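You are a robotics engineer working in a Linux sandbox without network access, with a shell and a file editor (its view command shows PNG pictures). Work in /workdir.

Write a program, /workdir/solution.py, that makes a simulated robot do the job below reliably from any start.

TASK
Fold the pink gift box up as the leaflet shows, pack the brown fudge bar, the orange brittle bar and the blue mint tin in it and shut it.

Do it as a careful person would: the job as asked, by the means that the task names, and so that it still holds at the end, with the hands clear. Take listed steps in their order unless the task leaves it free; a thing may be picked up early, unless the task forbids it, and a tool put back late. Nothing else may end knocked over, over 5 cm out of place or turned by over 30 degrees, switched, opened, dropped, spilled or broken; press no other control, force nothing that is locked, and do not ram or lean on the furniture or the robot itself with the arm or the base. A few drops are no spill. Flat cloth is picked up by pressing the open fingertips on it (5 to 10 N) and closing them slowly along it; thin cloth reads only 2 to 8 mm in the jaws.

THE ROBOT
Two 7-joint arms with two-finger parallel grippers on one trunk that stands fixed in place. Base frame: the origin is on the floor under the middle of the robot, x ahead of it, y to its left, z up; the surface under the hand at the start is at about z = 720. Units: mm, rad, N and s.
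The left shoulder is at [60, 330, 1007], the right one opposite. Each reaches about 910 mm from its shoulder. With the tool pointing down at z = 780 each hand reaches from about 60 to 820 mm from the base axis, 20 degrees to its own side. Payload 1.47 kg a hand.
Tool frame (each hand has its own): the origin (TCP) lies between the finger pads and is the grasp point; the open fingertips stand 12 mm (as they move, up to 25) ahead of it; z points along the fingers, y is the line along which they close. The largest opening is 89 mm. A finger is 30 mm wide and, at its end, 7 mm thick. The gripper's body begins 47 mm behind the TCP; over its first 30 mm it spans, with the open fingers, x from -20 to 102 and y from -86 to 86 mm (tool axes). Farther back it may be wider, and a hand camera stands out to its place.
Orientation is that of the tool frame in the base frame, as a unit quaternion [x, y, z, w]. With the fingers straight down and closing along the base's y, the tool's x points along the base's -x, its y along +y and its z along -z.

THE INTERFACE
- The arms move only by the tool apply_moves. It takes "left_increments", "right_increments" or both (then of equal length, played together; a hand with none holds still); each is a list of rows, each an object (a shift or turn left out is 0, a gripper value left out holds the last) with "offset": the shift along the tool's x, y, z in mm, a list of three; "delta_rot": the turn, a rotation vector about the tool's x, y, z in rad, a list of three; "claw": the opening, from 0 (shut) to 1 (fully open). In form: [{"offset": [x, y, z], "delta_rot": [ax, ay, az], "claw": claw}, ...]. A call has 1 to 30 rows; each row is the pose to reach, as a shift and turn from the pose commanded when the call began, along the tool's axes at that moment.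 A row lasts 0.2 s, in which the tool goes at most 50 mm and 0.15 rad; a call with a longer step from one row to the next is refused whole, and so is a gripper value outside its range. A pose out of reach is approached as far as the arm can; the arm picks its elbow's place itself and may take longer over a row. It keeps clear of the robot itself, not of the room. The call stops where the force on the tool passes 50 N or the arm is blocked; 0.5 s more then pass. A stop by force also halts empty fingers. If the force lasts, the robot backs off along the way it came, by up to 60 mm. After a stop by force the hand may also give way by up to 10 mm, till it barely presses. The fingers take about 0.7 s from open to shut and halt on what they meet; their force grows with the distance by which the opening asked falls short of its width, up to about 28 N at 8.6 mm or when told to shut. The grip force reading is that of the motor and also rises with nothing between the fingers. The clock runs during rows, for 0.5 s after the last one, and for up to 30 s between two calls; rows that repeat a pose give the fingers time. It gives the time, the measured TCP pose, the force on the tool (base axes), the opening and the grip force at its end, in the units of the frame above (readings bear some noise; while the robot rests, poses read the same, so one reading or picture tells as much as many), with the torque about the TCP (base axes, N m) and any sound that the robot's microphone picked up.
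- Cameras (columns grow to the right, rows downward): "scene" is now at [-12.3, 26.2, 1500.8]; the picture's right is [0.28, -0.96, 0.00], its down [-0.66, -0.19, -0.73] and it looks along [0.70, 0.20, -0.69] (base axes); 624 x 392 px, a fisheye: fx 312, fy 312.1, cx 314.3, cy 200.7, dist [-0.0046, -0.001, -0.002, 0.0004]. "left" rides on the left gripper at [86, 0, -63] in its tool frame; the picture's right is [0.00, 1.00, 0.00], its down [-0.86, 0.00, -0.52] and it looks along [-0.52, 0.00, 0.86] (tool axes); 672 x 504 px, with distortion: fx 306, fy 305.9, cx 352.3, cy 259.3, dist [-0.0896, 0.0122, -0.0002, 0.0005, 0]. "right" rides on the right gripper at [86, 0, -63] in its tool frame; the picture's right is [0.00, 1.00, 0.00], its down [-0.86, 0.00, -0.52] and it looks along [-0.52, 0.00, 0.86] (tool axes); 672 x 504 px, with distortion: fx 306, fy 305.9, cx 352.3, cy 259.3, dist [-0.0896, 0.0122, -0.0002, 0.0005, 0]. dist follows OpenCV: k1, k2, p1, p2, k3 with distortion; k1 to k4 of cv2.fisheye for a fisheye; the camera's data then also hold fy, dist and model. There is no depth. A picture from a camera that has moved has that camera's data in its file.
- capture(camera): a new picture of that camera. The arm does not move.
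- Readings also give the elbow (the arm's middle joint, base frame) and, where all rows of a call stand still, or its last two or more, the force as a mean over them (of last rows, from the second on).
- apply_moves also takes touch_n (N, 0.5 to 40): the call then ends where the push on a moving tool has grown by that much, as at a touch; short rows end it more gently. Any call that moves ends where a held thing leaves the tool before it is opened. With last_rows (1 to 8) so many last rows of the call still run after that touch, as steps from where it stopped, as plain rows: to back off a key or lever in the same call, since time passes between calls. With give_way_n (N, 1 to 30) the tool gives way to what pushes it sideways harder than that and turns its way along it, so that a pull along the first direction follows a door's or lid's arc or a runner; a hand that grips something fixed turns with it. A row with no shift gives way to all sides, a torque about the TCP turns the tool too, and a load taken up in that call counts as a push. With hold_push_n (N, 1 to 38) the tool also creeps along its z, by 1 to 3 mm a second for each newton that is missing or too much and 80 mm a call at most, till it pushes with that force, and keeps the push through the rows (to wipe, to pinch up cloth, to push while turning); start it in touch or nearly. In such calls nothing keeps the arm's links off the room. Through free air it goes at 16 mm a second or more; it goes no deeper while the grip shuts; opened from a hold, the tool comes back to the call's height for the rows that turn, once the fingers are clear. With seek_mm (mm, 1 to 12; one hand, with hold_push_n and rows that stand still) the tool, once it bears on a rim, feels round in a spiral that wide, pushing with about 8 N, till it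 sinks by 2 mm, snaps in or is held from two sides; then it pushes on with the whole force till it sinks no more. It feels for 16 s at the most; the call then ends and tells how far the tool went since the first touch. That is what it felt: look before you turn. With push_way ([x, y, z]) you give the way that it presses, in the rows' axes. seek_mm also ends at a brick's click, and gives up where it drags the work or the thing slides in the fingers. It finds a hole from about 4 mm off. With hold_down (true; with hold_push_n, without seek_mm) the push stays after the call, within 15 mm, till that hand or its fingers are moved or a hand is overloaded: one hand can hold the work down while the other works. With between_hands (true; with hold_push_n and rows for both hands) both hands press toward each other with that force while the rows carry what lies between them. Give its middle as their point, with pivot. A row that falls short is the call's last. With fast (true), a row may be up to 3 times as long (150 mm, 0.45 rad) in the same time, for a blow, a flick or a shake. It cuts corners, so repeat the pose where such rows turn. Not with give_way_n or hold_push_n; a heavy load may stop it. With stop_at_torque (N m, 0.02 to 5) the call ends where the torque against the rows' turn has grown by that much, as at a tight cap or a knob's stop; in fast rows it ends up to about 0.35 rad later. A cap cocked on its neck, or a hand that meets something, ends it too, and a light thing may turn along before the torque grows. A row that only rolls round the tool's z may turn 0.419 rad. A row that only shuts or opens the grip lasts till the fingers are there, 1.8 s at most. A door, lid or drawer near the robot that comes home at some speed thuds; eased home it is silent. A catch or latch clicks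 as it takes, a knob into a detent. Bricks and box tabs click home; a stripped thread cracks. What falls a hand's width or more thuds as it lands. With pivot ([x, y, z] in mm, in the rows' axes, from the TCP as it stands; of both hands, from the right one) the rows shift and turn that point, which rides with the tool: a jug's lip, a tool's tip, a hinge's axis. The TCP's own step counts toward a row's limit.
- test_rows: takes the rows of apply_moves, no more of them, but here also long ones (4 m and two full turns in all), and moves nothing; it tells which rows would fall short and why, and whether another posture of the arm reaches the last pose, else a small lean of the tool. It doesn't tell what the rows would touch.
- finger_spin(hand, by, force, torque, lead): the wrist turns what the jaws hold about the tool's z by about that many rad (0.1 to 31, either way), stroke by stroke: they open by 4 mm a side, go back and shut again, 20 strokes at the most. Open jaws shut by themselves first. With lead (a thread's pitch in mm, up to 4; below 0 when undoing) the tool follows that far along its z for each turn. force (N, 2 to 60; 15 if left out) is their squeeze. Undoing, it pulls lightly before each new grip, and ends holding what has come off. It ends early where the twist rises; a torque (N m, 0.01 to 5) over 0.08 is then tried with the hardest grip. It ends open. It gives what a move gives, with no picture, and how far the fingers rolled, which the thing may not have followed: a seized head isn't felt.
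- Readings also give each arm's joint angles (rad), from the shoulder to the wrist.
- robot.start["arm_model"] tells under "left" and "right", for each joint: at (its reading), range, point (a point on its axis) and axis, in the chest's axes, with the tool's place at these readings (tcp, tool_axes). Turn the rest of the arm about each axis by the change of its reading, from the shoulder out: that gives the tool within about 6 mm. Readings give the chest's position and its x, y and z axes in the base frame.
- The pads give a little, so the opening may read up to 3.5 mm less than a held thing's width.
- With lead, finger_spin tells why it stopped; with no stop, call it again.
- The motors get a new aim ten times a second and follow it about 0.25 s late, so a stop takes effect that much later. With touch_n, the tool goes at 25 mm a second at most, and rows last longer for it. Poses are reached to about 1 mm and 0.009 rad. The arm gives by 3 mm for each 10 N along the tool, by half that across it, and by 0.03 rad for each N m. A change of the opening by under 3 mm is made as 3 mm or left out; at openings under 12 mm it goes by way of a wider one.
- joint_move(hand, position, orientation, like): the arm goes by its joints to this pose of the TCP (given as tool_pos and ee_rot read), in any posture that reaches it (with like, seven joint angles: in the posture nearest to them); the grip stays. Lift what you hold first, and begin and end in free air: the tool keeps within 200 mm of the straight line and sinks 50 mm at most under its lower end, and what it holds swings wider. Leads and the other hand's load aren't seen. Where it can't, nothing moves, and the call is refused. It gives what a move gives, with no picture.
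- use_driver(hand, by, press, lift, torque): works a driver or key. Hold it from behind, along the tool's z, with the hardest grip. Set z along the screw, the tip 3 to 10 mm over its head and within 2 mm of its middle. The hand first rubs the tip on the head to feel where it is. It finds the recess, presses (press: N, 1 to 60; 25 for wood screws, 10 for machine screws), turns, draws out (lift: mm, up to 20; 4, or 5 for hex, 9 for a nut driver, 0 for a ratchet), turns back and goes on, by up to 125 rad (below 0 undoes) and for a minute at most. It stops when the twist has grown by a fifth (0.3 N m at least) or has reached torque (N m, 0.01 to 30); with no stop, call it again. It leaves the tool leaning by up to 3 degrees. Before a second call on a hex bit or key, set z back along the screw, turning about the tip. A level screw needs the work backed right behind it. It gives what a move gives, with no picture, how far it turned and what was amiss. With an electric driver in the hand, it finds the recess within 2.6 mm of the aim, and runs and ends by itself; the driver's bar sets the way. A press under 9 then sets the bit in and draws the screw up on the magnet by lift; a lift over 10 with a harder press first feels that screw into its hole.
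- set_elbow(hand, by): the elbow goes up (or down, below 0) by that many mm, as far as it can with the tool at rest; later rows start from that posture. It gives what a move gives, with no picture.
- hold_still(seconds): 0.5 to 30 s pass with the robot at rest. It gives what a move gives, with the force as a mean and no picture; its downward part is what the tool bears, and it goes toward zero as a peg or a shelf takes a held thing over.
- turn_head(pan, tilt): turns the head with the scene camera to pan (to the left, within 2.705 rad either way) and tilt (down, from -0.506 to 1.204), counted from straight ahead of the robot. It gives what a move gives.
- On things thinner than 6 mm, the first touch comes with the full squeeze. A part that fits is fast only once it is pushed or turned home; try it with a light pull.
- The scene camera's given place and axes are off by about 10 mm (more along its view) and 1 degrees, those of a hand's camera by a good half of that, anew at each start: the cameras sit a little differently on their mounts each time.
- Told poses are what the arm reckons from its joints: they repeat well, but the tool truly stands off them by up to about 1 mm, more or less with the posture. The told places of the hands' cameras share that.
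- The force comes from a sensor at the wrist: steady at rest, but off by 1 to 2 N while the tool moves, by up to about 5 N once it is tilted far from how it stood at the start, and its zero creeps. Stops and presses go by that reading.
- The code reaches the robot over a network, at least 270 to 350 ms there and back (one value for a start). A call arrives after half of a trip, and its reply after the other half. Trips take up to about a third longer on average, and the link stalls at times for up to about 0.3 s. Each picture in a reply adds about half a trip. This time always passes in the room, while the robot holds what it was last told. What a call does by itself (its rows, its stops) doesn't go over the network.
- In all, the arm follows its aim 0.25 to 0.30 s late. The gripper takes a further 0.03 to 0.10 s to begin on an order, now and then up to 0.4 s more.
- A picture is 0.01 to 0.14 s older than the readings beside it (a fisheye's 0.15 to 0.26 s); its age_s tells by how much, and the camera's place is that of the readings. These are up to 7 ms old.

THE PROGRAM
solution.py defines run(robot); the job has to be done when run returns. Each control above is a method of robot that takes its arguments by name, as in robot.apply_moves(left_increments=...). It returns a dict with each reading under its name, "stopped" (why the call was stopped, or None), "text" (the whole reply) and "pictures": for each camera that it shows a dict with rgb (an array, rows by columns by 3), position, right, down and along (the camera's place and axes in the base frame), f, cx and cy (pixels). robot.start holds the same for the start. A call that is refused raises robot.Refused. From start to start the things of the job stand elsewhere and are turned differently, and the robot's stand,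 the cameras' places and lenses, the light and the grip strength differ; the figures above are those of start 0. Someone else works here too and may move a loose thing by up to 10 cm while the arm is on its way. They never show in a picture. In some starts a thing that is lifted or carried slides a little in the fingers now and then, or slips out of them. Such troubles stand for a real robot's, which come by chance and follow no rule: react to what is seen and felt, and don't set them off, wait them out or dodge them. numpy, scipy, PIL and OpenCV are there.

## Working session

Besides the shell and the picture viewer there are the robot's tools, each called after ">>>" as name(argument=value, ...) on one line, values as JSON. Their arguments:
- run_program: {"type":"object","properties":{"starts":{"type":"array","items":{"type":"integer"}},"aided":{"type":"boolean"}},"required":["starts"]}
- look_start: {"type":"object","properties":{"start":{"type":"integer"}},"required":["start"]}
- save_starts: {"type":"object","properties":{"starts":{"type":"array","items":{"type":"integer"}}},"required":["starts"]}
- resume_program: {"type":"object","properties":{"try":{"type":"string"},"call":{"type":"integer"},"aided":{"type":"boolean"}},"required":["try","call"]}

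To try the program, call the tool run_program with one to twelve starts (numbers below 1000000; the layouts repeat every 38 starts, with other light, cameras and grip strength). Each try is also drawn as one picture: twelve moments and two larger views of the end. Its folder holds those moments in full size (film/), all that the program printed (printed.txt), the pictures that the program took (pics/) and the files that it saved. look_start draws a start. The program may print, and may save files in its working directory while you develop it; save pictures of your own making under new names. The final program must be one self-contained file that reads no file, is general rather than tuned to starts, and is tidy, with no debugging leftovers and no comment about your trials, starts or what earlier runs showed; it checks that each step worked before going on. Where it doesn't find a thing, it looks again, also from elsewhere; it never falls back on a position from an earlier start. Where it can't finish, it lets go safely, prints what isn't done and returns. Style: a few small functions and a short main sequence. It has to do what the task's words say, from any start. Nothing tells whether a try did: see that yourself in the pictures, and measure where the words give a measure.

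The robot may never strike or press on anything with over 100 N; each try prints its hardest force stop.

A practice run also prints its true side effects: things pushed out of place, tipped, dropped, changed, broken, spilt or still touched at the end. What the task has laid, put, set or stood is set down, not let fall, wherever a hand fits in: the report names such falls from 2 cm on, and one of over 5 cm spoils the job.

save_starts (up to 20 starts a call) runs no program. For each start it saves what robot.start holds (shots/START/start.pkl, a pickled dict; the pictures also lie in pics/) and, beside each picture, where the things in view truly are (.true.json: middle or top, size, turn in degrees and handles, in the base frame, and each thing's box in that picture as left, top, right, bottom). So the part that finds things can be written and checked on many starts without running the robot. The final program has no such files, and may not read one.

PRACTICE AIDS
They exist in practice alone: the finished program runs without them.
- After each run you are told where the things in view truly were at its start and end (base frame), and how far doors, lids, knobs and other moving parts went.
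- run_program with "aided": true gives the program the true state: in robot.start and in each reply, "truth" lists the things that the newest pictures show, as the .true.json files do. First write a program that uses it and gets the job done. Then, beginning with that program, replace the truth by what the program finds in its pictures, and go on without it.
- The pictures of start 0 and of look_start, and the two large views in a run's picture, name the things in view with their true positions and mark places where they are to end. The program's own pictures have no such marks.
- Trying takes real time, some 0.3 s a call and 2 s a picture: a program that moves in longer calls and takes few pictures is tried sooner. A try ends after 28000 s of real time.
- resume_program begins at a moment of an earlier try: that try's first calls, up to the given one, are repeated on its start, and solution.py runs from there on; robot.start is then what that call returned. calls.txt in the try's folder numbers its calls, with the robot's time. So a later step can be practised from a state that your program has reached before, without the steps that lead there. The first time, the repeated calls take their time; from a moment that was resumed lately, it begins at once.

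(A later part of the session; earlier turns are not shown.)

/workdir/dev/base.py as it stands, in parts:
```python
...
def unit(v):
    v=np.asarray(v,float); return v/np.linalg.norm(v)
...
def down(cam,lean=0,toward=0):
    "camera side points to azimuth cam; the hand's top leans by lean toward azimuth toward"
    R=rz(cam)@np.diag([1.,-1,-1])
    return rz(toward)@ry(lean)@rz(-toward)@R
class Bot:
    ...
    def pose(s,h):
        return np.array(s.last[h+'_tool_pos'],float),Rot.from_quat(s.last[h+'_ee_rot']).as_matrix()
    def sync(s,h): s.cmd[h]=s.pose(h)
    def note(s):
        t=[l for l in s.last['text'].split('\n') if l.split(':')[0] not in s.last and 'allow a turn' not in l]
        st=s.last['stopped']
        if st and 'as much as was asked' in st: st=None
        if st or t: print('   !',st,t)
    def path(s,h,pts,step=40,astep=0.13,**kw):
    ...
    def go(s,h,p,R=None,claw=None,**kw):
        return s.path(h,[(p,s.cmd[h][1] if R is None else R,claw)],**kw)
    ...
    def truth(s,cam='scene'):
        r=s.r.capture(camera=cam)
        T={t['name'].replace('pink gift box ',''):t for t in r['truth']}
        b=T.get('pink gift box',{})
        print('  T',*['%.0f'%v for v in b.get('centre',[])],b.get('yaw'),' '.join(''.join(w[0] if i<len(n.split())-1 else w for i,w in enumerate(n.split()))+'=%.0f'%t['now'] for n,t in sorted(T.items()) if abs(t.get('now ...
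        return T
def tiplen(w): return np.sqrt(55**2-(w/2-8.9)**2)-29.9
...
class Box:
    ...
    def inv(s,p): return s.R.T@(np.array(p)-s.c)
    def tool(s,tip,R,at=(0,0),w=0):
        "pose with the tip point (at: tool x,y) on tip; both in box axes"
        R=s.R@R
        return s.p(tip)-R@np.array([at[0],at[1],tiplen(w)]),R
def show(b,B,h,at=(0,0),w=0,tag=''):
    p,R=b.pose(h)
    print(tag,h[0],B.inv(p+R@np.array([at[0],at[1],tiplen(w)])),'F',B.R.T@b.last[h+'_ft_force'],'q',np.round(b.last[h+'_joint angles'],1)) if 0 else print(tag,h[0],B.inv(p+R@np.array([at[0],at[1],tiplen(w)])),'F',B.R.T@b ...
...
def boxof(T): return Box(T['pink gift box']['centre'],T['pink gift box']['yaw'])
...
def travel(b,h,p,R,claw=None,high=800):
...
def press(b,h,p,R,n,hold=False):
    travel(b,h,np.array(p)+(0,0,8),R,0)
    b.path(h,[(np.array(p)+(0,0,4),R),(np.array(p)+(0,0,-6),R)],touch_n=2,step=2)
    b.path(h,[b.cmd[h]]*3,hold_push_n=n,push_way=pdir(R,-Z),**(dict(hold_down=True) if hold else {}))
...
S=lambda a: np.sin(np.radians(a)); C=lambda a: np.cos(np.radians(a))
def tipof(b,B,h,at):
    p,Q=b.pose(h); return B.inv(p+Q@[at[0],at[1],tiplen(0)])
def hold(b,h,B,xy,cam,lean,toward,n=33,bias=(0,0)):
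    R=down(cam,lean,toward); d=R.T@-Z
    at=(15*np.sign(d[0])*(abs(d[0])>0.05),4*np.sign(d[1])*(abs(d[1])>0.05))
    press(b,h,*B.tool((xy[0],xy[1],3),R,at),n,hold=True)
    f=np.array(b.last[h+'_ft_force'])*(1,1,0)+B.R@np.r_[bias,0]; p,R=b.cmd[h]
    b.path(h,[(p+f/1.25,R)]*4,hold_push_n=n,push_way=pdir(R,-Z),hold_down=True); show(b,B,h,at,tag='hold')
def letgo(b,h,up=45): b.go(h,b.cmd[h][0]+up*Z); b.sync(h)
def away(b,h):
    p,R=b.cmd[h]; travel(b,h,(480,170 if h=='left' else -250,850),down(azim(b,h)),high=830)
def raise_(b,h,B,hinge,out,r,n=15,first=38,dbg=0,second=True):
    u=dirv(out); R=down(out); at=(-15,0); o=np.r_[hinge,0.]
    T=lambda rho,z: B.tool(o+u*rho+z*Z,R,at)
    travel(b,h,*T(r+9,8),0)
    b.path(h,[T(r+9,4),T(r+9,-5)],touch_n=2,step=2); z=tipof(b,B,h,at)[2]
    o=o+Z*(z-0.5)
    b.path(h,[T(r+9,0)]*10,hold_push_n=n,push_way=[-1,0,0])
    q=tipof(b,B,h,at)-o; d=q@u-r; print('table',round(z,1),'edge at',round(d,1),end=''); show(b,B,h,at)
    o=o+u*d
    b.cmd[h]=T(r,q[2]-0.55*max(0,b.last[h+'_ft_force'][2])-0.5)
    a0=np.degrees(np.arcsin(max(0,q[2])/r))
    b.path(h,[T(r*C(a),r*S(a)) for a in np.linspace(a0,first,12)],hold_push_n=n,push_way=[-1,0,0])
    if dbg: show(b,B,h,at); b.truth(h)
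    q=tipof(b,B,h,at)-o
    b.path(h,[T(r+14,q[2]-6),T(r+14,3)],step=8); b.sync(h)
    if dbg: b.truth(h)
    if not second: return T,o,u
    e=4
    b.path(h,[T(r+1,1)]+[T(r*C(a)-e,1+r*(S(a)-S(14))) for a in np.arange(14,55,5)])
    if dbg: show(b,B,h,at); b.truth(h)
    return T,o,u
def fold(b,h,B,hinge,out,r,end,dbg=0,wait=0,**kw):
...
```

```bash
cd /workdir && cat >> dev/base.py <<'E'
def chain(y0,sg,links,angs,off=1.5):
    "point of a folded strip (y,z), off: toward the outer face"
    p=np.array([y0,1.5]); a=0
    for l,t in zip(links,angs): a+=t; p=p+l*np.array([sg*C(a),S(a)])
    return p+off*np.array([sg*S(a),-C(a)])
def straddle(b,B,x=-30):
    h='left'
    def A(angs,lean,w=None,r=26,off=1.5):
        y,z=chain(-56.6,-1,(39,6.8,r),angs,off)
        if w is None: w=(y+59)/C(lean)
        return B.tool((x,y,z),down(180,lean,270),(0,w/2),w)+(w/89,)
    def rep(t):
        p,Q=b.pose(h); ww=b.last[h+'_width']; print(t,'A',B.inv(p+Q@[0,ww/2,tiplen(ww)]),'w',ww,b.last[h+'_finger_force'],'F',B.R.T@b.last[h+'_ft_force'],end=''); b.truth(h)
    travel(b,h,*A((30,45,20),35,44,off=3),high=830)
    for pts in ([((50,58,22),35,44),((70,68,22),35,44)],[((90,75,22),33,44)],[((90,90,30),20)],[((90,92,55),8)],[((90,90,75),0)],[((90,90,90),0)]):
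        b.path(h,[A(*p) for p in pts],step=5); rep(pts[-1])
    for w in (6,0):
        b.path(h,[b.cmd[h]+(w/89,)]*4); rep(w)
    b.path(h,[b.cmd[h]+(30/89,)]*4); letgo(b,h,70); rep('off')
def lidpath(b,B,angs,s=95,off=0,x=0):
    b.path('right',[B.tool((x,*chain(56.7,1,(39,s),a,off)),down(90),(-15,0)) for a in angs],step=7); show(b,B,'right',(-15,0)); b.truth('right')
def backup(b,B):
    h='right'; R=down(90); at=(-15,0)
    T=lambda y,z: B.tool((0,y,z),R,at)
    travel(b,h,*T(210,8),0)
    b.path(h,[T(210,4),T(210,-5)],touch_n=2,step=2); z=tipof(b,B,h,at)[2]-0.5
    b.path(h,[T(210,z)]*10,hold_push_n=10,push_way=[-1,0,0]); show(b,B,h,at)
    y=tipof(b,B,h,at)[1]; b.cmd[h]=T(y,z-2)
    b.path(h,[T(y-103*(1-C(a)),z+103*S(a)) for a in np.linspace(0,16,10)],hold_push_n=10,push_way=[-1,0,0]); show(b,B,h,at); b.truth(h)
    E=lambda a: T(*(chain(56.7,1,(39,103),a,0)+(-1,-3)))
    for angs in ([(3,25),(10,30)],[(20,30),(30,30),(45,30)],[(60,30),(75,28),(90,25)]):
        b.path(h,[E(a) for a in angs],step=7); show(b,B,h,at); b.truth(h)
    b.r.hold_still(seconds=3)
    b.path(h,[E((75,25)),E((60,20)),E((40,10)),T(200,130)],step=15); b.sync(h); b.truth(h)
def grab(b,h,c,R,w,ask):
    d=R.T@-Z; at=(15*np.sign(d[0])*(abs(d[0])>0.05),0)
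    p=np.array([c[0],c[1],729.])-R[:,2]*(tiplen(w)-4.5); low=(p+R@[at[0],0,tiplen(w)])[2]
    p=p+Z*max(0,722.5-low)
    travel(b,h,p,R,(w+24)/89,high=830)
    b.path(h,[b.cmd[h]+(ask/89,)]*3); print('grip',b.last[h+'_width'],b.last[h+'_finger_force'])
    return R.T@(np.array([c[0],c[1],720.])-b.pose(h)[0])
def place(b,h,B,xy,R,g,w):
    R=B.R@R; p=B.p(xy[0],xy[1],3)-R@g
    travel(b,h,p+5*Z,R,high=850); print('carry',b.last[h+'_width'],b.last[h+'_finger_force'])
    b.go(h,p-3*Z,touch_n=2,step=2); print(B.inv(b.pose(h)[0]+R@g))
    b.path(h,[b.cmd[h]+((w+6)/89,)]*4); letgo(b,h,90)
    T=b.truth(h); print({n:(B.inv(t['centre']),t['yaw']) for n,t in T.items() if 'bar' in n or 'tin' in n})
E
cat > dev/t1.py <<'E'
def run(robot):
    b=Bot(robot); h='left'
    B=boxof(b.truth(h))
    L=lambda y,z,x=-30: B.tool((x,y,z),down(270),(-15,0))
    for p in ((-14,12),(-21,11),(-26,10)):
        b.path(h,[L(*p)],step=3); show(b,B,h,(-15,0)); b.truth(h)
    b.r.hold_still(seconds=4)
    b.path(h,[L(-8,15),L(0,24),L(3,43),L(-25,62),L(-45,80),L(-45,100)],step=10); b.sync(h); T=b.truth(h)
    if T['front wall']['now']<80: straddle(b,B)
    away(b,'left'); letgo(b,'right'); away(b,'right'); B=boxof(b.truth())
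    hold(b,'left',B,(35,135),90,25,270,bias=(-5,0))
    fold(b,'right',B,(-77,158),180,32,160,wait=6,dbg=1)
    away(b,'right'); letgo(b,'left')
    hold(b,'left',B,(-35,135),90,25,270,bias=(5,0))
    travel(b,'right',B.p(136,300,110),B.R@down(0))
    fold(b,'right',B,(77,158),0,32,160,wait=6)
    away(b,'right'); letgo(b,'left')
    hold(b,'left',B,(0,110),180,12,270,bias=(0,5))
    fold(b,'right',B,(0,198.6),90,30.4,160,wait=6,dbg=1)
    letgo(b,'left'); B=boxof(b.truth('right'))
    hold(b,'left',B,(0,-18),270,25,270,n=25,bias=(0,3))
    backup(b,B)
    letgo(b,'left',60); away(b,'right'); away(b,'left'); T=b.truth(); B=boxof(T)
    g=grab(b,'left',(720,130),down(0),38,36); place(b,'left',B,(-47,7),down(270),g,38); away(b,'left')
    g=grab(b,'right',(360,-276),down(5),38,36); place(b,'right',B,(47,7),down(270),g,38)
    g=grab(b,'right',(816,-320),down(0,20,180),52,49); place(b,'right',B,(0,3),down(180,20,0),g,52)
    B=boxof(b.truth('right')); away(b,'right')
    R=down(270,30,270); press(b,'left',*B.tool((0,-53,45),R,(-15,0)),10,hold=True); show(b,B,'left',(-15,0))
    travel(b,'right',*B.tool((0,175,85),down(90),(-15,0)),0,high=880)
    for angs in ([(45,10),(60,18),(75,24)],[(85,35),(87,45)],[(87,58),(87,70)],[(87,80)],[(90,86)],[(90,90)],[(90,93)]): lidpath(b,B,angs,s=92,off=1)
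    letgo(b,'right',15); b.truth('right'); letgo(b,'right',100); b.truth('right'); letgo(b,'left'); away(b,'left'); away(b,'right'); b.truth()
E
cat dev/base.py dev/t1.py > solution.py; python -c "import ast;ast.parse(open('solution.py').read())"
```

```text
(no output)
```

>>> resume_program(try="runs/028_start1", call=120, aided=true)

```text
start 1: the program crashed; ended at 359 s after 39 calls; force stops 1, the hardest at 53 N; side effects: gift box lid is still touched; picture: runs/029_start1/film.png
truly, at the start (base frame, mm): pink gift box middle [567.0, -147.0, 721.0], turned -163.0 degrees; brown fudge bar middle [399.0, -33.0, 728.0], turned 148.0 degrees; pink gift box inside top [568.0, -149.0, 723.0], turned -163.0 degrees; orange brittle bar middle [360.0, -276.0, 728.0], turned -175.0 degrees; blue mint tin middle [816.0, -320.0, 728.0], turned -125.0 degrees; pink gift box right back ear middle [493.0, -249.0, 721.0], turned to 0.0 degrees (shut 90.0, open 0.0); pink gift box right lid wing middle [524.0, -317.0, 721.0], turned to 0.0 degrees (shut 90.0, open 0.0); pink gift box right side middle [470.0, -177.0, 721.0], turned to -0.0 degrees (shut 90.0, open 0.0); pink gift box lid middle [610.0, -288.0, 721.0], turned to 0.0 degrees (shut 90.0, open 0.0); pink gift box back wall middle [589.0, -220.0, 721.0], turned to 0.0 degrees (shut 90.0, open 0.0); pink gift box right front ear middle [448.0, -103.0, 721.0], turned to -0.0 degrees (shut 90.0, open 0.0); pink gift box lid flap middle [629.0, -352.0, 721.0], turned to 0.0 degrees (shut 90.0, open 0.0); pink gift box inner wall middle [532.0, -31.0, 721.0], turned to 0.0 degrees (shut 90.0, open 0.0); pink gift box wall top middle [538.0, -52.0, 721.0], turned to -0.0 degrees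 (shut 90.0, open 0.0); pink gift box front wall middle [545.0, -74.0, 721.0], turned to -0.0 degrees (shut 90.0, open 0.0); pink gift box left front ear middle [641.0, -44.0, 721.0], turned to -0.0 degrees (shut 90.0, open 0.0)
truly, at the end (base frame, mm): pink gift box middle [538.0, -31.0, 722.0], turned -178.0 degrees; brown fudge bar middle [720.0, 130.0, 728.0], turned -180.0 degrees; pink gift box inside top [538.0, -32.0, 723.0], turned -178.0 degrees; orange brittle bar middle [360.0, -276.0, 728.0], turned -175.0 degrees; pink gift box lid middle [544.0, -178.0, 721.0], turned to 0.0 degrees (shut 90.0, open 0.0); pink gift box back wall middle [541.0, -107.0, 721.0], turned to -0.0 degrees (shut 90.0, open 0.0); pink gift box right lid wing middle [453.0, -184.0, 722.0], turned to 0.5 degrees (shut 90.0, open 0.0); pink gift box right back ear middle [481.0, -88.0, 741.0], turned to 85.0 degrees (shut 90.0, open 0.0); pink gift box lid flap middle [546.0, -244.0, 722.0], turned to 0.1 degrees (shut 90.0, open 0.0); pink gift box left back ear middle [599.0, -82.0, 741.0], turned to 88.6 degrees (shut 90.0, open 0.0); pink gift box left lid wing middle [635.0, -177.0, 722.0], turned to 0.1 degrees (shut 90.0, open 0.0); pink gift box right side middle [457.0, -34.0, 741.0], turned to 90.8 degrees (shut 90.0, open 0.0); pink gift box left side middle [619.0, -28.0, 741.0], turned to 90.8 degrees (shut 90.0, open 0.0); pink gift box inner wall middle [536.0, 32.0, 770.0], turned to 34.6 degrees (shut 90.0, open 0.0); pink gift box left front ear middle [593.0, 26.0, 741.0], turned to 87.4 degrees (shut 90.0, open 0.0); pink gift box front wall middle [535.0, 38.0, 737.0], turned to 51.8 degrees (shut 90.0, open 0.0)
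truly, parts that move: pink gift box right back ear turns from 90 (shut) to 0 (open) degrees: 0 at the start, -73.4 to 152.4 on the way, 85 at the end; pink gift box right lid wing turns from 90 (shut) to 0 (open) degrees: 0 at the start, 0 to 0.5 on the way, 0.5 at the end; pink gift box right side turns from 90 (shut) to 0 (open) degrees: -0 at the start, -0 to 158.8 on the way, 90.8 at the end; pink gift box lid turns from 90 (shut) to 0 (open) degrees: 0 at the start, 0 to 0.2 on the way, 0 at the end; pink gift box back wall turns from 90 (shut) to 0 (open) degrees: 0 at the start, -0.3 to 0.1 on the way, -0 at the end; pink gift box right front ear turns from 90 (shut) to 0 (open) degrees: -0 at the start, -73.4 to 151.7 on the way, 87.4 at the end; pink gift box lid flap turns from 90 (shut) to 0 (open) degrees: 0 at the start, 0 to 0.1 on the way, 0.1 at the end; pink gift box inner wall turns from 90 (shut) to 0 (open) degrees: 0 at the start, 0 to 60.7 on the way, 34.6 at the end
85 iwall=36 lbear=89 lfear=89 lside=91 rbear=85 rfear=89 rside=91 wtop=65
   ! stopped in row 2 (left hand): the held thing left the tool; the commanded pose is now the measured one []
((90, 90, 30), 20) A [-31.4 -30.1  29. ] w 35.3 1.9 F [-0.8 -1.   0.1]  T 529 -25 721 -178.0 fwall=89 iwall=41 lbear=89 lfear=90 lside=91 rbear=85 rfear=90 rside=91 wtop=79
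((90, 92, 55), 8) A [-31.6 -37.6  20.6] w 25.5 4.1 F [ 0.6 -6.6  4.3]  T 529 -25 721 -178.0 fwall=91 iwall=47 lbear=89 lfear=90 lside=91 rbear=85 rfear=90 rside=91 wtop=94
((90, 90, 75), 0) A [-31.9 -41.9  17.8] w 20.4 8.1 F [ 0.  -5.1  5. ]  T 529 -26 721 -179.0 fwall=90 iwall=56 lbear=89 lfear=90 lside=91 rbear=85 rfear=90 rside=91 wtop=97
((90, 90, 90), 0) A [-32.  -43.6  17.9] w 19.3 25.3 F [-1.2 -2.   4.8]  T 529 -26 721 -179.0 fwall=89 iwall=60 lbear=89 lfear=90 lside=91 rbear=85 rfear=90 rside=91 wtop=97
6 A [-32.  -43.5  18. ] w 19.3 24.9 F [-1.7 -2.1  4.8]  T 529 -26 721 -179.0 fwall=89 iwall=60 lbear=89 lfear=90 lside=91 rbear=85 rfear=90 rside=91 wtop=97
0 A [-32.  -43.5  18. ] w 19.3 25.1 F [-1.3 -2.2  4.6]  T 529 -26 721 -179.0 fwall=88 iwall=61 lbear=89 lfear=90 lside=91 rbear=85 rfear=90 rside=91 wtop=96
off A [-30.4 -37.9  84.4] w 30.5 0.1 F [-0.1  0.3  0. ]  T 529 -26 721 -179.0 fwall=52 iwall=35 lbear=89 lfear=88 lside=91 rbear=85 rfear=88 rside=91 wtop=57
  T 522 -30 722 -179.0 fwall=52 iwall=35 lfear=88 rbear=85 rfear=87 wtop=57
hold l [ 27.7 135.9   2.5] F [11.4 -9.7 34. ]   ! stopped in row 10 (right hand): the force on the tool passed its limit at 53 N (the readings are from after the stop) (hand on the other arm); the commanded pose is now the measured one []
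Traceback (most recent call last):
  File "solution.py", line 254, in run
    fold(b,'right',B,(-77,158),180,32,160,wait=6,dbg=1)
    ~~~~^^^^^^^^^^^^^^^^^^^^^^^^^^^^^^^^^^^^^^^^^^^^^^^
  File "solution.py", line 167, in fold
    T,o,u=raise_(b,h,B,hinge,out,r,dbg=dbg,**kw); at=(-15,0)
          ~~~~~~^^^^^^^^^^^^^^^^^^^^^^^^^^^^^^^^
  File "solution.py", line 148, in raise_
    travel(b,h,*T(r+9,8),0)
    ~~~~~~^^^^^^^^^^^^^^^^^
  File "solution.py", line 91, in travel
    if b.last['stopped']: raise Exception('travel stopped')
                          ^^^^^^^^^^^^^^^^^^^^^^^^^^^^^^^^^
Exception: travel stopped
```

```bash
cat /workdir/runs/029_start1/printed.txt
```

```text
  T 528 -29 721 180.0 fwall=91 iwall=47 lbear=89 lfear=90 lside=91 rbear=85 rfear=90 rside=91 wtop=99
 l [-28.3  -6.3  16.2] F [2.  9.8 9.3]  T 528 -29 721 180.0 fwall=90 iwall=55 lbear=89 lfear=90 lside=91 rbear=85 rfear=90 rside=91 wtop=98
 l [-28.1  -9.8  16.7] F [ 1.1 14.6  8.8]  T 528 -28 721 -180.0 fwall=88 iwall=58 lbear=89 lfear=89 lside=91 rbear=85 rfear=89 rside=91 wtop=98
 l [-27.5 -12.9  16.4] F [ 1.6 16.2  9.5]  T 529 -25 721 -178.0 fwall=88 iwall=59 lbear=89 lfear=89 lside=91 rbear=85 rfear=89 rside=91 wtop=98
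  T 529 -24 721 -178.0 fwall=44 iwall=33 lbear=89 lfear=87 lside=91 rbear=85 rfear=87 rside=91 wtop=57
((70, 68, 22), 35, 44) A [-29.1 -41.   52. ] w 43.7 0.1 F [-0.   0.4 -0.2]  T 529 -24 721 -178.0 fwall=65 iwall=35 lbear=89 lfear=88 lside=91 rbear=85 rfear=88 rside=91 wtop=66
((90, 75, 22), 33, 44) A [-31.2 -26.9  41.6] w 44.5 1.9 F [ 0.  -3.6  1.4]  T 529 -25 721 -178.0 fwall=85 iwall=36 lbear=89 lfear=89 lside=91 rbear=85 rfear=89 rside=91 wtop=65
   ! stopped in row 2 (left hand): the held thing left the tool; the commanded pose is now the measured one []
((90, 90, 30), 20) A [-31.4 -30.1  29. ] w 35.3 1.9 F [-0.8 -1.   0.1]  T 529 -25 721 -178.0 fwall=89 iwall=41 lbear=89 lfear=90 lside=91 rbear=85 rfear=90 rside=91 wtop=79
((90, 92, 55), 8) A [-31.6 -37.6  20.6] w 25.5 4.1 F [ 0.6 -6.6  4.3]  T 529 -25 721 -178.0 fwall=91 iwall=47 lbear=89 lfear=90 lside=91 rbear=85 rfear=90 rside=91 wtop=94
((90, 90, 75), 0) A [-31.9 -41.9  17.8] w 20.4 8.1 F [ 0.  -5.1  5. ]  T 529 -26 721 -179.0 fwall=90 iwall=56 lbear=89 lfear=90 lside=91 rbear=85 rfear=90 rside=91 wtop=97
((90, 90, 90), 0) A [-32.  -43.6  17.9] w 19.3 25.3 F [-1.2 -2.   4.8]  T 529 -26 721 -179.0 fwall=89 iwall=60 lbear=89 lfear=90 lside=91 rbear=85 rfear=90 rside=91 wtop=97
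6 A [-32.  -43.5  18. ] w 19.3 24.9 F [-1.7 -2.1  4.8]  T 529 -26 721 -179.0 fwall=89 iwall=60 lbear=89 lfear=90 lside=91 rbear=85 rfear=90 rside=91 wtop=97
0 A [-32.  -43.5  18. ] w 19.3 25.1 F [-1.3 -2.2  4.6]  T 529 -26 721 -179.0 fwall=88 iwall=61 lbear=89 lfear=90 lside=91 rbear=85 rfear=90 rside=91 wtop=96
off A [-30.4 -37.9  84.4] w 30.5 0.1 F [-0.1  0.3  0. ]  T 529 -26 721 -179.0 fwall=52 iwall=35 lbear=89 lfear=88 lside=91 rbear=85 rfear=88 rside=91 wtop=57
  T 522 -30 722 -179.0 fwall=52 iwall=35 lfear=88 rbear=85 rfear=87 wtop=57
hold l [ 27.7 135.9   2.5] F [11.4 -9.7 34. ]   ! stopped in row 10 (right hand): the force on the tool passed its limit at 53 N (the readings are from after the stop) (hand on the other arm); the commanded pose is now the measured one []
Traceback (most recent call last):
  File "solution.py", line 254, in run
    fold(b,'right',B,(-77,158),180,32,160,wait=6,dbg=1)
    ~~~~^^^^^^^^^^^^^^^^^^^^^^^^^^^^^^^^^^^^^^^^^^^^^^^
  File "solution.py", line 167, in fold
    T,o,u=raise_(b,h,B,hinge,out,r,dbg=dbg,**kw); at=(-15,0)
          ~~~~~~^^^^^^^^^^^^^^^^^^^^^^^^^^^^^^^^
  File "solution.py", line 148, in raise_
    travel(b,h,*T(r+9,8),0)
    ~~~~~~^^^^^^^^^^^^^^^^^
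  File "solution.py", line 91, in travel
    if b.last['stopped']: raise Exception('travel stopped')
                          ^^^^^^^^^^^^^^^^^^^^^^^^^^^^^^^^^
Exception: travel stopped
```

```bash
cd /workdir
python - <<'E'
s=open('dev/base.py').read()
a=s.index("def straddle"); e=s.index("def lidpath")
s=s[:a]+'''def straddle(b,B,x=-40):
    h='left'
    def A(y,z,lean,w=None):
        if w is None: w=(y+58.5)/C(lean)
        return B.tool((x,y,z),down(180,lean,270),(0,w/2),w)+(w/89,)
    def rep(t):
        p,Q=b.pose(h); ww=b.last[h+'_width']; print(t,'A',B.inv(p+Q@[0,ww/2,tiplen(ww)]),'w',ww,b.last[h+'_finger_force'],'F',B.R.T@b.last[h+'_ft_force'],end=''); b.truth(h)
    travel(b,h,*A(-96,56,35,44),high=830)
    for pts in ([(-65,59,35,44),(-42,55,35,44),(-26,45,33,42)],[(-26,33,18)],[(-27.5,20,5)],[(-28,4,0)],[(-36,4,0)],[(-44,4,0)],[(-50,4,0)]):
        for k in range(3):
            b.path(h,[A(*p) for p in pts],step=5)
            if not b.last['stopped']: break
            pts=pts[-1:]
        rep(pts[-1])
    b.path(h,[b.cmd[h]+(0,)]*4); rep(0)
    b.path(h,[b.cmd[h]+(30/89,)]*4); letgo(b,h,70); rep('off')
'''+s[e:]
s=s.replace("travel(b,h,(480,170 if h=='left' else -250,850)","travel(b,h,(480,200 if h=='left' else -320,850)")
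open('dev/base.py','w').write(s)
t=open('dev/t1.py').read()
a=t.index("    for p in ((-14"); e=t.index("    b.path(h,[L(-8,15)")
t=t[:a]+t[e:].replace("L(-8,15),","")
t=t.replace("    if T['front wall']['now']<80: straddle(b,B)\n","    straddle(b,B)\n    if b.truth('left')['front wall']['now']<80: return\n")
t=t.replace("hold(b,'left',B,(35,135),90,25,270,bias=(-5,0))","hold(b,'left',B,(35,145),270,10,0,bias=(-5,0)); travel(b,'right',B.p(-135,290,110),B.R@down(180))")
t=t.replace("wait=6,dbg=1)\n    away(b,'right'); letgo(b,'left')\n    hold(b,'left',B,(-35,135),90,25,270,bias=(5,0))\n    travel(b,'right',B.p(136,300,110),B.R@down(0))","wait=6,dbg=1)\n    travel(b,'right',B.p(-135,290,110),B.R@down(180)); travel(b,'right',B.p(135,290,110),B.R@down(0)); letgo(b,'left')\n    hold(b,'left',B,(-35,145),270,10,180,bias=(5,0))")
t=t.replace("160,wait=6)\n    away(b,'right'); letgo(b,'left')\n    hold(b,'left',B,(0,110),180,12,270,bias=(0,5))","160,wait=6)\n    travel(b,'right',B.p(135,270,110),B.R@down(0)); letgo(b,'left')\n    hold(b,'left',B,(0,112),270,0,270,bias=(0,5))")
open('dev/t1.py','w').write(t); print(t)
E
cat dev/base.py dev/t1.py > solution.py
```

```text
def run(robot):
    b=Bot(robot); h='left'
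    B=boxof(b.truth(h))
    L=lambda y,z,x=-30: B.tool((x,y,z),down(270),(-15,0))
    b.path(h,[L(0,24),L(3,43),L(-25,62),L(-45,80),L(-45,100)],step=10); b.sync(h); T=b.truth(h)
    straddle(b,B)
    if b.truth('left')['front wall']['now']<80: return
    away(b,'left'); letgo(b,'right'); away(b,'right'); B=boxof(b.truth())
    hold(b,'left',B,(35,145),270,10,0,bias=(-5,0)); travel(b,'right',B.p(-135,290,110),B.R@down(180))
    fold(b,'right',B,(-77,158),180,32,160,wait=6,dbg=1)
    travel(b,'right',B.p(-135,290,110),B.R@down(180)); travel(b,'right',B.p(135,290,110),B.R@down(0)); letgo(b,'left')
    hold(b,'left',B,(-35,145),270,10,180,bias=(5,0))
    fold(b,'right',B,(77,158),0,32,160,wait=6)
    travel(b,'right',B.p(135,270,110),B.R@down(0)); letgo(b,'left')
    hold(b,'left',B,(0,112),270,0,270,bias=(0,5))
    fold(b,'right',B,(0,198.6),90,30.4,160,wait=6,dbg=1)
    letgo(b,'left'); B=boxof(b.truth('right'))
    hold(b,'left',B,(0,-18),270,25,270,n=25,bias=(0,3))
    backup(b,B)
    letgo(b,'left',60); away(b,'right'); away(b,'left'); T=b.truth(); B=boxof(T)
    g=grab(b,'left',(720,130),down(0),38,36); place(b,'left',B,(-47,7),down(270),g,38); away(b,'left')
    g=grab(b,'right',(360,-276),down(5),38,36); place(b,'right',B,(47,7),down(270),g,38)
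    g=grab(b,'right',(816,-320),down(0,20,180),52,49); place(b,'right',B,(0,3),down(180,20,0),g,52)
    B=boxof(b.truth('right')); away(b,'right')
    R=down(270,30,270); press(b,'left',*B.tool((0,-53,45),R,(-15,0)),10,hold=True); show(b,B,'left',(-15,0))
    travel(b,'right',*B.tool((0,175,85),down(90),(-15,0)),0,high=880)
    for angs in ([(45,10),(60,18),(75,24)],[(85,35),(87,45)],[(87,58),(87,70)],[(87,80)],[(90,86)],[(90,90)],[(90,93)]): lidpath(b,B,angs,s=92,off=1)
    letgo(b,'right',15); b.truth('right'); letgo(b,'right',100); b.truth('right'); letgo(b,'left'); away(b,'left'); away(b,'right'); b.truth()
```

>>> resume_program(try="runs/028_start1", call=120, aided=true)

```text
start 1: the program crashed; ended at 454 s after 75 calls; force stops 1, the hardest at 61 N; side effects: none; picture: runs/030_start1/film.png
truly, at the start (base frame, mm): pink gift box middle [567.0, -147.0, 721.0], turned -163.0 degrees; brown fudge bar middle [399.0, -33.0, 728.0], turned 148.0 degrees; pink gift box inside top [568.0, -149.0, 723.0], turned -163.0 degrees; orange brittle bar middle [360.0, -276.0, 728.0], turned -175.0 degrees; blue mint tin middle [816.0, -320.0, 728.0], turned -125.0 degrees; pink gift box right back ear middle [493.0, -249.0, 721.0], turned to 0.0 degrees (shut 90.0, open 0.0); pink gift box right lid wing middle [524.0, -317.0, 721.0], turned to 0.0 degrees (shut 90.0, open 0.0); pink gift box right side middle [470.0, -177.0, 721.0], turned to -0.0 degrees (shut 90.0, open 0.0); pink gift box lid middle [610.0, -288.0, 721.0], turned to 0.0 degrees (shut 90.0, open 0.0); pink gift box back wall middle [589.0, -220.0, 721.0], turned to 0.0 degrees (shut 90.0, open 0.0); pink gift box right front ear middle [448.0, -103.0, 721.0],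 turned to -0.0 degrees (shut 90.0, open 0.0); pink gift box lid flap middle [629.0, -352.0, 721.0], turned to 0.0 degrees (shut 90.0, open 0.0); pink gift box inner wall middle [532.0, -31.0, 721.0], turned to 0.0 degrees (shut 90.0, open 0.0); pink gift box wall top middle [538.0, -52.0, 721.0], turned to -0.0 degrees (shut 90.0, open 0.0); pink gift box front wall middle [545.0, -74.0, 721.0], turned to -0.0 degrees (shut 90.0, open 0.0); pink gift box left front ear middle [641.0, -44.0, 721.0], turned to -0.0 degrees (shut 90.0, open 0.0)
truly, at the end (base frame, mm): pink gift box middle [531.0, -28.0, 722.0], turned -179.0 degrees; brown fudge bar middle [720.0, 130.0, 728.0], turned -180.0 degrees; pink gift box inside top [531.0, -30.0, 723.0], turned -179.0 degrees; orange brittle bar middle [360.0, -276.0, 728.0], turned -175.0 degrees; pink gift box lid middle [533.0, -175.0, 722.0], turned to 0.0 degrees (shut 90.0, open 0.0); pink gift box left lid wing middle [608.0, -177.0, 735.0], turned to 97.2 degrees (shut 90.0, open 0.0); pink gift box back wall middle [532.0, -104.0, 722.0], turned to -0.0 degrees (shut 90.0, open 0.0); pink gift box lid flap middle [534.0, -242.0, 722.0], turned to 0.1 degrees (shut 90.0, open 0.0); pink gift box right lid wing middle [454.0, -179.0, 735.0], turned to 80.3 degrees (shut 90.0, open 0.0); pink gift box left back ear middle [591.0, -81.0, 741.0], turned to 88.6 degrees (shut 90.0, open 0.0); pink gift box right back ear middle [473.0, -84.0, 741.0], turned to 85.0 degrees (shut 90.0, open 0.0); pink gift box left side middle [612.0, -27.0, 741.0], turned to 90.8 degrees (shut 90.0, open 0.0); pink gift box right side middle [450.0, -29.0, 741.0], turned to 90.8 degrees (shut 90.0, open 0.0); pink gift box inner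 wall middle [530.0, 22.0, 743.0], turned to 99.5 degrees (shut 90.0, open 0.0); pink gift box wall top middle [530.0, 25.0, 761.0], turned to 79.3 degrees (shut 90.0, open 0.0); pink gift box front wall middle [530.0, 29.0, 741.0], turned to 89.3 degrees (shut 90.0, open 0.0)
truly, parts that move: pink gift box right back ear turns from 90 (shut) to 0 (open) degrees: 0 at the start, 0 to 85.1 on the way, 85 at the end; pink gift box right lid wing turns from 90 (shut) to 0 (open) degrees: 0 at the start, 0 to 135.2 on the way, 80.3 at the end; pink gift box right side turns from 90 (shut) to 0 (open) degrees: -0 at the start, -0 to 90.8 on the way, 90.8 at the end; pink gift box lid turns from 90 (shut) to 0 (open) degrees: 0 at the start, 0 to 0.1 on the way, 0 at the end; pink gift box back wall turns from 90 (shut) to 0 (open) degrees: 0 at the start, -0.1 to 0 on the way, -0 at the end; pink gift box right front ear turns from 90 (shut) to 0 (open) degrees: -0 at the start, -0 to -0 on the way, -0 at the end; pink gift box lid flap turns from 90 (shut) to 0 (open) degrees: 0 at the start, 0 to 0.1 on the way, 0.1 at the end; pink gift box inner wall turns from 90 (shut) to 0 (open) degrees: 0 at the start, 0 to 108 on the way, 99.5 at the end
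90 lside=91 rbear=85 rside=91 wtop=73
off A [-39.9 -39.   73.1] w 29.7 0.0 F [-0.1  0.3  0.3]  T 528 -29 721 180.0 fwall=89 iwall=102 lbear=89 lfear=90 lside=91 rbear=85 rside=91 wtop=77
  T 528 -29 721 180.0 fwall=89 iwall=101 lbear=89 lfear=90 lside=91 rbear=85 rside=91 wtop=77
  T 522 -31 721 -180.0 fwall=89 iwall=101 lfear=90 rbear=85 rside=91 wtop=78
hold l [ 32.5 147.6   2.4] F [ 5.1 -1.3 31.5]table 0.1 edge at 1.3 r [-110.3  158.3    3.7] F [-14.9  -0.8  -0.9] r [-80.1 158.3  14.9] F [ 0.   0.6 -0.2]  T 524 -34 722 -180.0 iwall=100 lbear=89 llwing=6 lside=91 rbear=85 rside=91 wtop=79
  T 524 -34 722 -180.0 iwall=100 lbear=89 llwing=6 lside=91 rbear=85 rside=91 wtop=79
 r [-98.2 158.3  22.9] F [-6.8  0.3  2.9]  T 524 -34 722 -180.0 iwall=100 lbear=89 llwing=56 lside=91 rbear=85 rside=91 wtop=79
 at 155 r [-57.7 158.1  13. ] F [-2.5  1.1  2. ] at 161 r [-56.1 158.   10.7] F [-1.5 -0.8  2.2]  T 524 -34 722 -180.0 iwall=100 lbear=89 llwing=163 lside=91 rbear=85 rside=91 wtop=79
  T 524 -34 722 -180.0 iwall=100 lbear=89 llwing=97 lside=91 rbear=85 rside=91 wtop=79
hold l [-24.6 143.3   2.7] F [ 1.9 -2.7  9.7]table 0.1 edge at -5.6 r [103.4 158.5  -0.1] F [16.   1.4 11.1] at 138 r [ 54.  157.7  19.7] F [1.8 1.  2.7] at 138 r [ 53.8 157.7  19.5] F [1.8 0.9 2.4] at 139 r [ 53.7 157.7  19.4] F [1.6 1.  2.3]  T 529 -32 722 -180.0 iwall=100 lbear=89 llwing=97 lside=91 rbear=85 rlwing=135 rside=91 wtop=79
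hold l [-16.9 136.4   8. ] F [0.  0.1 0.3]   ! stopped in row 20 (right hand): the force on the tool passed its limit at 61 N (the readings are from after the stop) (hand on the other arm); the commanded pose is now the measured one []
Traceback (most recent call last):
  File "solution.py", line 260, in run
    fold(b,'right',B,(0,198.6),90,30.4,160,wait=6,dbg=1)
    ~~~~^^^^^^^^^^^^^^^^^^^^^^^^^^^^^^^^^^^^^^^^^^^^^^^^
  File "solution.py", line 167, in fold
    T,o,u=raise_(b,h,B,hinge,out,r,dbg=dbg,**kw); at=(-15,0)
          ~~~~~~^^^^^^^^^^^^^^^^^^^^^^^^^^^^^^^^
  File "solution.py", line 148, in raise_
    travel(b,h,*T(r+9,8),0)
    ~~~~~~^^^^^^^^^^^^^^^^^
  File "solution.py", line 91, in travel
    if b.last['stopped']: raise Exception('travel stopped')
                          ^^^^^^^^^^^^^^^^^^^^^^^^^^^^^^^^^
Exception: travel stopped
```

```bash
cat /workdir/runs/030_start1/printed.txt | head -30
```

```text
  T 528 -29 721 180.0 fwall=91 iwall=47 lbear=89 lside=91 rbear=85 rside=91 wtop=99
  T 528 -29 721 180.0 fwall=45 iwall=22 lbear=89 lside=91 rbear=85 rside=91 wtop=56
(-26, 45, 33, 42) A [-39.  -26.8  44.2] w 41.7 1.2 F [ 0.4 -1.4  1.2]  T 528 -29 721 180.0 fwall=77 iwall=27 lbear=89 lfear=89 lside=91 rbear=85 rside=91 wtop=75
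(-26, 33, 18) A [-40.3 -26.   34.1] w 34.7 0.7 F [-0.   0.2  1.5]  T 528 -29 721 180.0 fwall=86 iwall=29 lbear=89 lfear=89 lside=91 rbear=85 rside=91 wtop=83
(-27.5, 20, 5) A [-38.9 -27.2  20.8] w 31.1 1.1 F [-0.2  0.1  2.8]  T 528 -29 721 180.0 fwall=88 iwall=35 lbear=89 lfear=89 lside=91 rbear=85 rside=91 wtop=97
(-28, 4, 0) A [-40.4 -28.5   6.3] w 29.7 1.9 F [-0.1 -0.6  4.2]  T 528 -29 721 180.0 fwall=89 iwall=51 lbear=89 lside=91 rbear=85 rside=91 wtop=98
(-36, 4, 0) A [-40.3 -33.5   5.2] w 24.9 6.1 F [-2.2  1.9  2.8]  T 528 -29 721 180.0 fwall=88 iwall=60 lbear=89 lside=91 rbear=85 rside=91 wtop=97
(-44, 4, 0) A [-40.3 -40.8   5.5] w 17.6 13.2 F [-2.8  2.3  2.8]  T 528 -29 721 180.0 fwall=89 iwall=92 lbear=89 lfear=90 lside=91 rbear=85 rside=91 wtop=76
(-50, 4, 0) A [-40.1 -49.    5.4] w 9.2 10.1 F [-2.2  1.3  3.4]  T 528 -29 721 180.0 fwall=90 iwall=108 lbear=89 lfear=90 lside=91 rbear=85 rside=91 wtop=72
0 A [-40.  -49.2   5.3] w 9.2 10.6 F [-1.8  1.1  3.4]  T 528 -29 721 180.0 fwall=90 iwall=107 lbear=89 lfear=90 lside=91 rbear=85 rside=91 wtop=73
off A [-39.9 -39.   73.1] w 29.7 0.0 F [-0.1  0.3  0.3]  T 528 -29 721 180.0 fwall=89 iwall=102 lbear=89 lfear=90 lside=91 rbear=85 rside=91 wtop=77
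  T 528 -29 721 180.0 fwall=89 iwall=101 lbear=89 lfear=90 lside=91 rbear=85 rside=91 wtop=77
  T 522 -31 721 -180.0 fwall=89 iwall=101 lfear=90 rbear=85 rside=91 wtop=78
hold l [ 32.5 147.6   2.4] F [ 5.1 -1.3 31.5]table 0.1 edge at 1.3 r [-110.3  158.3    3.7] F [-14.9  -0.8  -0.9] r [-80.1 158.3  14.9] F [ 0.   0.6 -0.2]  T 524 -34 722 -180.0 iwall=100 lbear=89 llwing=6 lside=91 rbear=85 rside=91 wtop=79
  T 524 -34 722 -180.0 iwall=100 lbear=89 llwing=6 lside=91 rbear=85 rside=91 wtop=79
 r [-98.2 158.3  22.9] F [-6.8  0.3  2.9]  T 524 -34 722 -180.0 iwall=100 lbear=89 llwing=56 lside=91 rbear=85 rside=91 wtop=79
 at 155 r [-57.7 158.1  13. ] F [-2.5  1.1  2. ] at 161 r [-56.1 158.   10.7] F [-1.5 -0.8  2.2]  T 524 -34 722 -180.0 iwall=100 lbear=89 llwing=163 lside=91 rbear=85 rside=91 wtop=79
  T 524 -34 722 -180.0 iwall=100 lbear=89 llwing=97 lside=91 rbear=85 rside=91 wtop=79
hold l [-24.6 143.3   2.7] F [ 1.9 -2.7  9.7]table 0.1 edge at -5.6 r [103.4 158.5  -0.1] F [16.   1.4 11.1] at 138 r [ 54.  157.7  19.7] F [1.8 1.  2.7] at 138 r [ 53.8 157.7  19.5] F [1.8 0.9 2.4] at 139 r [ 53.7 157.7  19.4] F [1.6 1.  2.3]  T 529 -32 722 -180.0 iwall=100 lbear=89 llwing=97 lside=91 rbear=85 rlwing=135 rside=91 wtop=79
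hold l [-16.9 136.4   8. ] F [0.  0.1 0.3]   ! stopped in row 20 (right hand): the force on the tool passed its limit at 61 N (the readings are from after the stop) (hand on the other arm); the commanded pose is now the measured one []
Traceback (most recent call last):
  File "solution.py", line 260, in run
    fold(b,'right',B,(0,198.6),90,30.4,160,wait=6,dbg=1)
    ~~~~^^^^^^^^^^^^^^^^^^^^^^^^^^^^^^^^^^^^^^^^^^^^^^^^
  File "solution.py", line 167, in fold
    T,o,u=raise_(b,h,B,hinge,out,r,dbg=dbg,**kw); at=(-15,0)
```

```bash
cd /workdir
ls runs/030_start1/film; tail -50 runs/030_start1/calls.txt | awk '{printf "%s:%s:%s ",$1,$2,substr($4,1,3)}'; python - <<'E'
import cv2,glob,numpy as np
f=sorted(glob.glob('/workdir/runs/030_start1/film/*'))[-4:]
ims=[cv2.imread(x) for x in f]; print(ims[0].shape)
ims=[cv2.resize(i,(700,int(700*i.shape[0]/i.shape[1]))) for i in ims]
cv2.imwrite('/workdir/pics/m.png',np.vstack([np.hstack(ims[:2]),np.hstack(ims[2:])]))
E
```

```text
00_297s.png
01_313s.png
02_313s.png
03_331s.png
04_344s.png
05_363s.png
06_363s.png
07_389s.png
08_410s.png
09_432s.png
10_432s.png
11_454s.png
146:340.3:app 147:343.5:app 148:343.8:cap 149:348.4:app 150:350.4:app 151:351.9:app 152:353.6:app 153:360.5:app 154:362.8:app 155:364.8:app 156:367.7:app 157:371.0:app 158:371.3:cap 159:373.7:app 160:374.0:cap 161:377.1:app 162:377.4:cap 163:380.4:app 164:381.7:app 165:388.6:hol 166:388.9:cap 167:392.4:app 168:392.7:cap 169:394.9:app 170:401.0:app 171:402.4:app 172:404.2:app 173:406.5:app 174:407.9:app 175:409.6:app 176:411.9:app 177:414.2:app 178:417.1:app 179:420.4:app 180:422.6:app 181:425.5:app 182:428.2:app 183:429.5:app 184:430.8:app 185:432.1:app 186:438.9:hol 187:439.9:app 188:440.3:cap 189:441.5:app 190:442.9:app 191:444.5:app 192:446.1:app 193:447.6:app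 194:449.3:app 195:454.0:app (400, 640, 3)
```

View /workdir/pics/m.png

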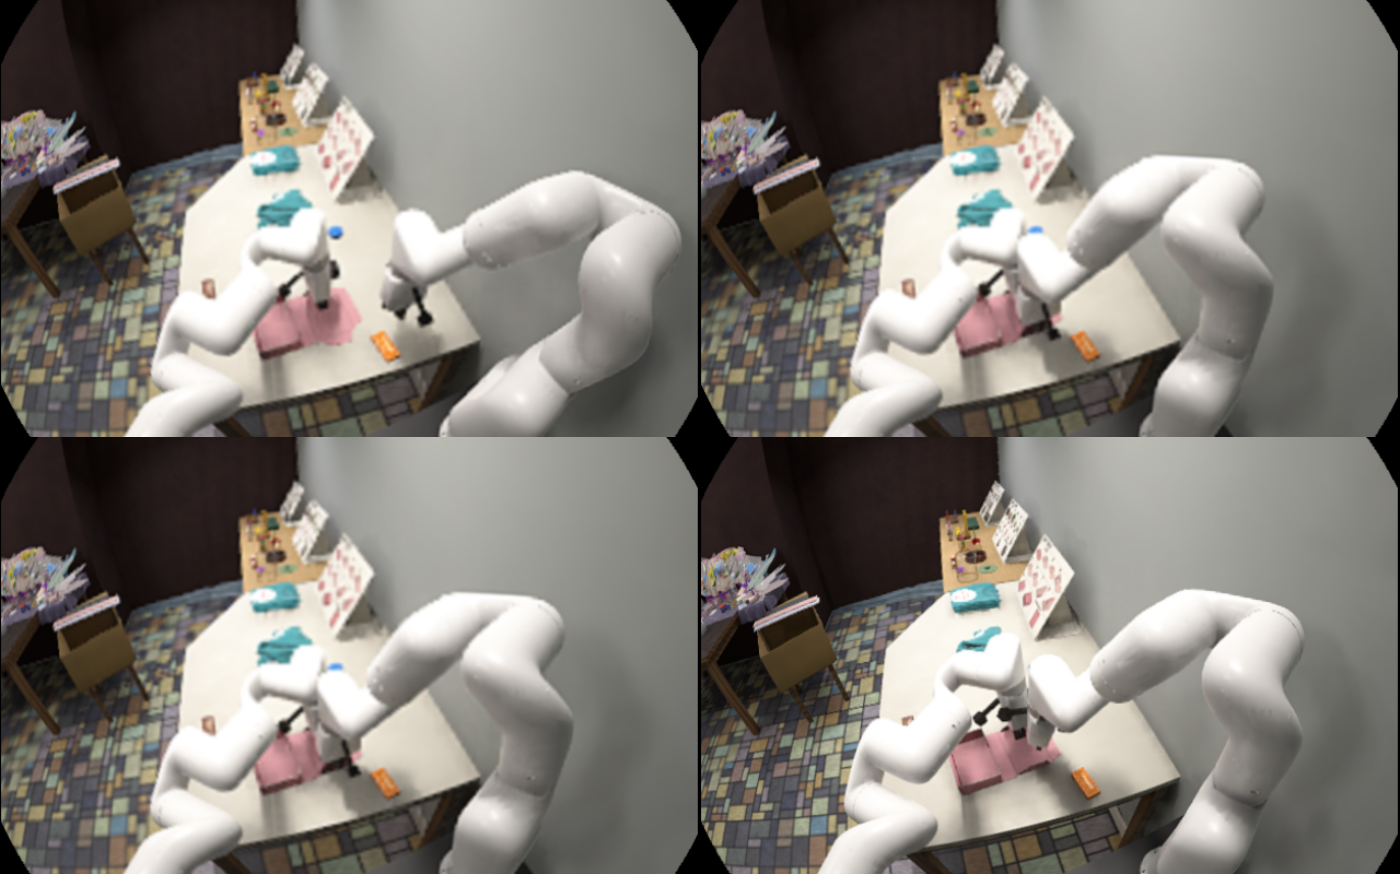

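```bash
cd /workdir
python - <<'E'
s=open('dev/base.py').read()
s=s.replace("""    b.path(h,[T(r+9,0)]*10,hold_push_n=n,push_way=[-1,0,0])
""","""    sh=unit((np.array([60,330 if h=='left' else -330,0])-T(r,0)[0])*(1,1,0)); dz=-0.25*n*max(0,-sh@B.R@u)
    b.path(h,[T(r+9,dz*min(1,i/5)) for i in range(10)],hold_push_n=n,push_way=[-1,0,0])
""")
s=s.replace("        rep(pts[-1])\n    b.path(h,[b.cmd[h]+(0,)]*4); rep(0)\n","    b.path(h,[b.cmd[h]+(0,)]*4); rep(0); print(b.last['text'][-300:])\n")
s=s.replace("[(-36,4,0)],[(-44,4,0)],[(-50,4,0)]):","[(-36,4,0),(-44,4,0),(-50,4,0)]):").replace("[(-26,33,18)],[(-27.5,20,5)],[(-28,4,0)]","[(-26,33,18),(-27.5,20,5),(-28,4,0)]")
s=s.replace("        if st or t: print('   !',st,t)","        if st or t or 'short' in s.last['text']: print('   !',st,t,[l for l in s.last['text'].split('\\n') if 'short' in l])")
open('dev/base.py','w').write(s)
t=open('dev/t1.py').read()
a=t.index("    hold(b,'left',B,(35,145)"); e=t.index("    fold(b,'right',B,(0,198.6)")
t=t[:a]+'''    hold(b,'left',B,(35,133),90,25,270,bias=(-5,0)); travel(b,'right',B.p(-135,300,110),B.R@down(180))
    fold(b,'right',B,(-77,158),180,32,160,wait=6,dbg=1)
    travel(b,'right',B.p(-135,310,110),B.R@down(180)); travel(b,'right',B.p(135,310,110),B.R@down(0)); letgo(b,'left'); B=boxof(b.truth('left'))
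    hold(b,'left',B,(-35,133),90,25,270,bias=(5,0))
    fold(b,'right',B,(77,158),0,32,160,wait=6)
    travel(b,'right',B.p(135,290,110),B.R@down(0)); letgo(b,'left'); B=boxof(b.truth('left'))
    hold(b,'left',B,(0,118),180,22,270,bias=(0,5)); travel(b,'right',B.p(0,290,110),B.R@down(90))
'''+t[e:]
open('dev/t1.py','w').write(t)
E
cat dev/base.py dev/t1.py > solution.py
```

```text
(no output)
```

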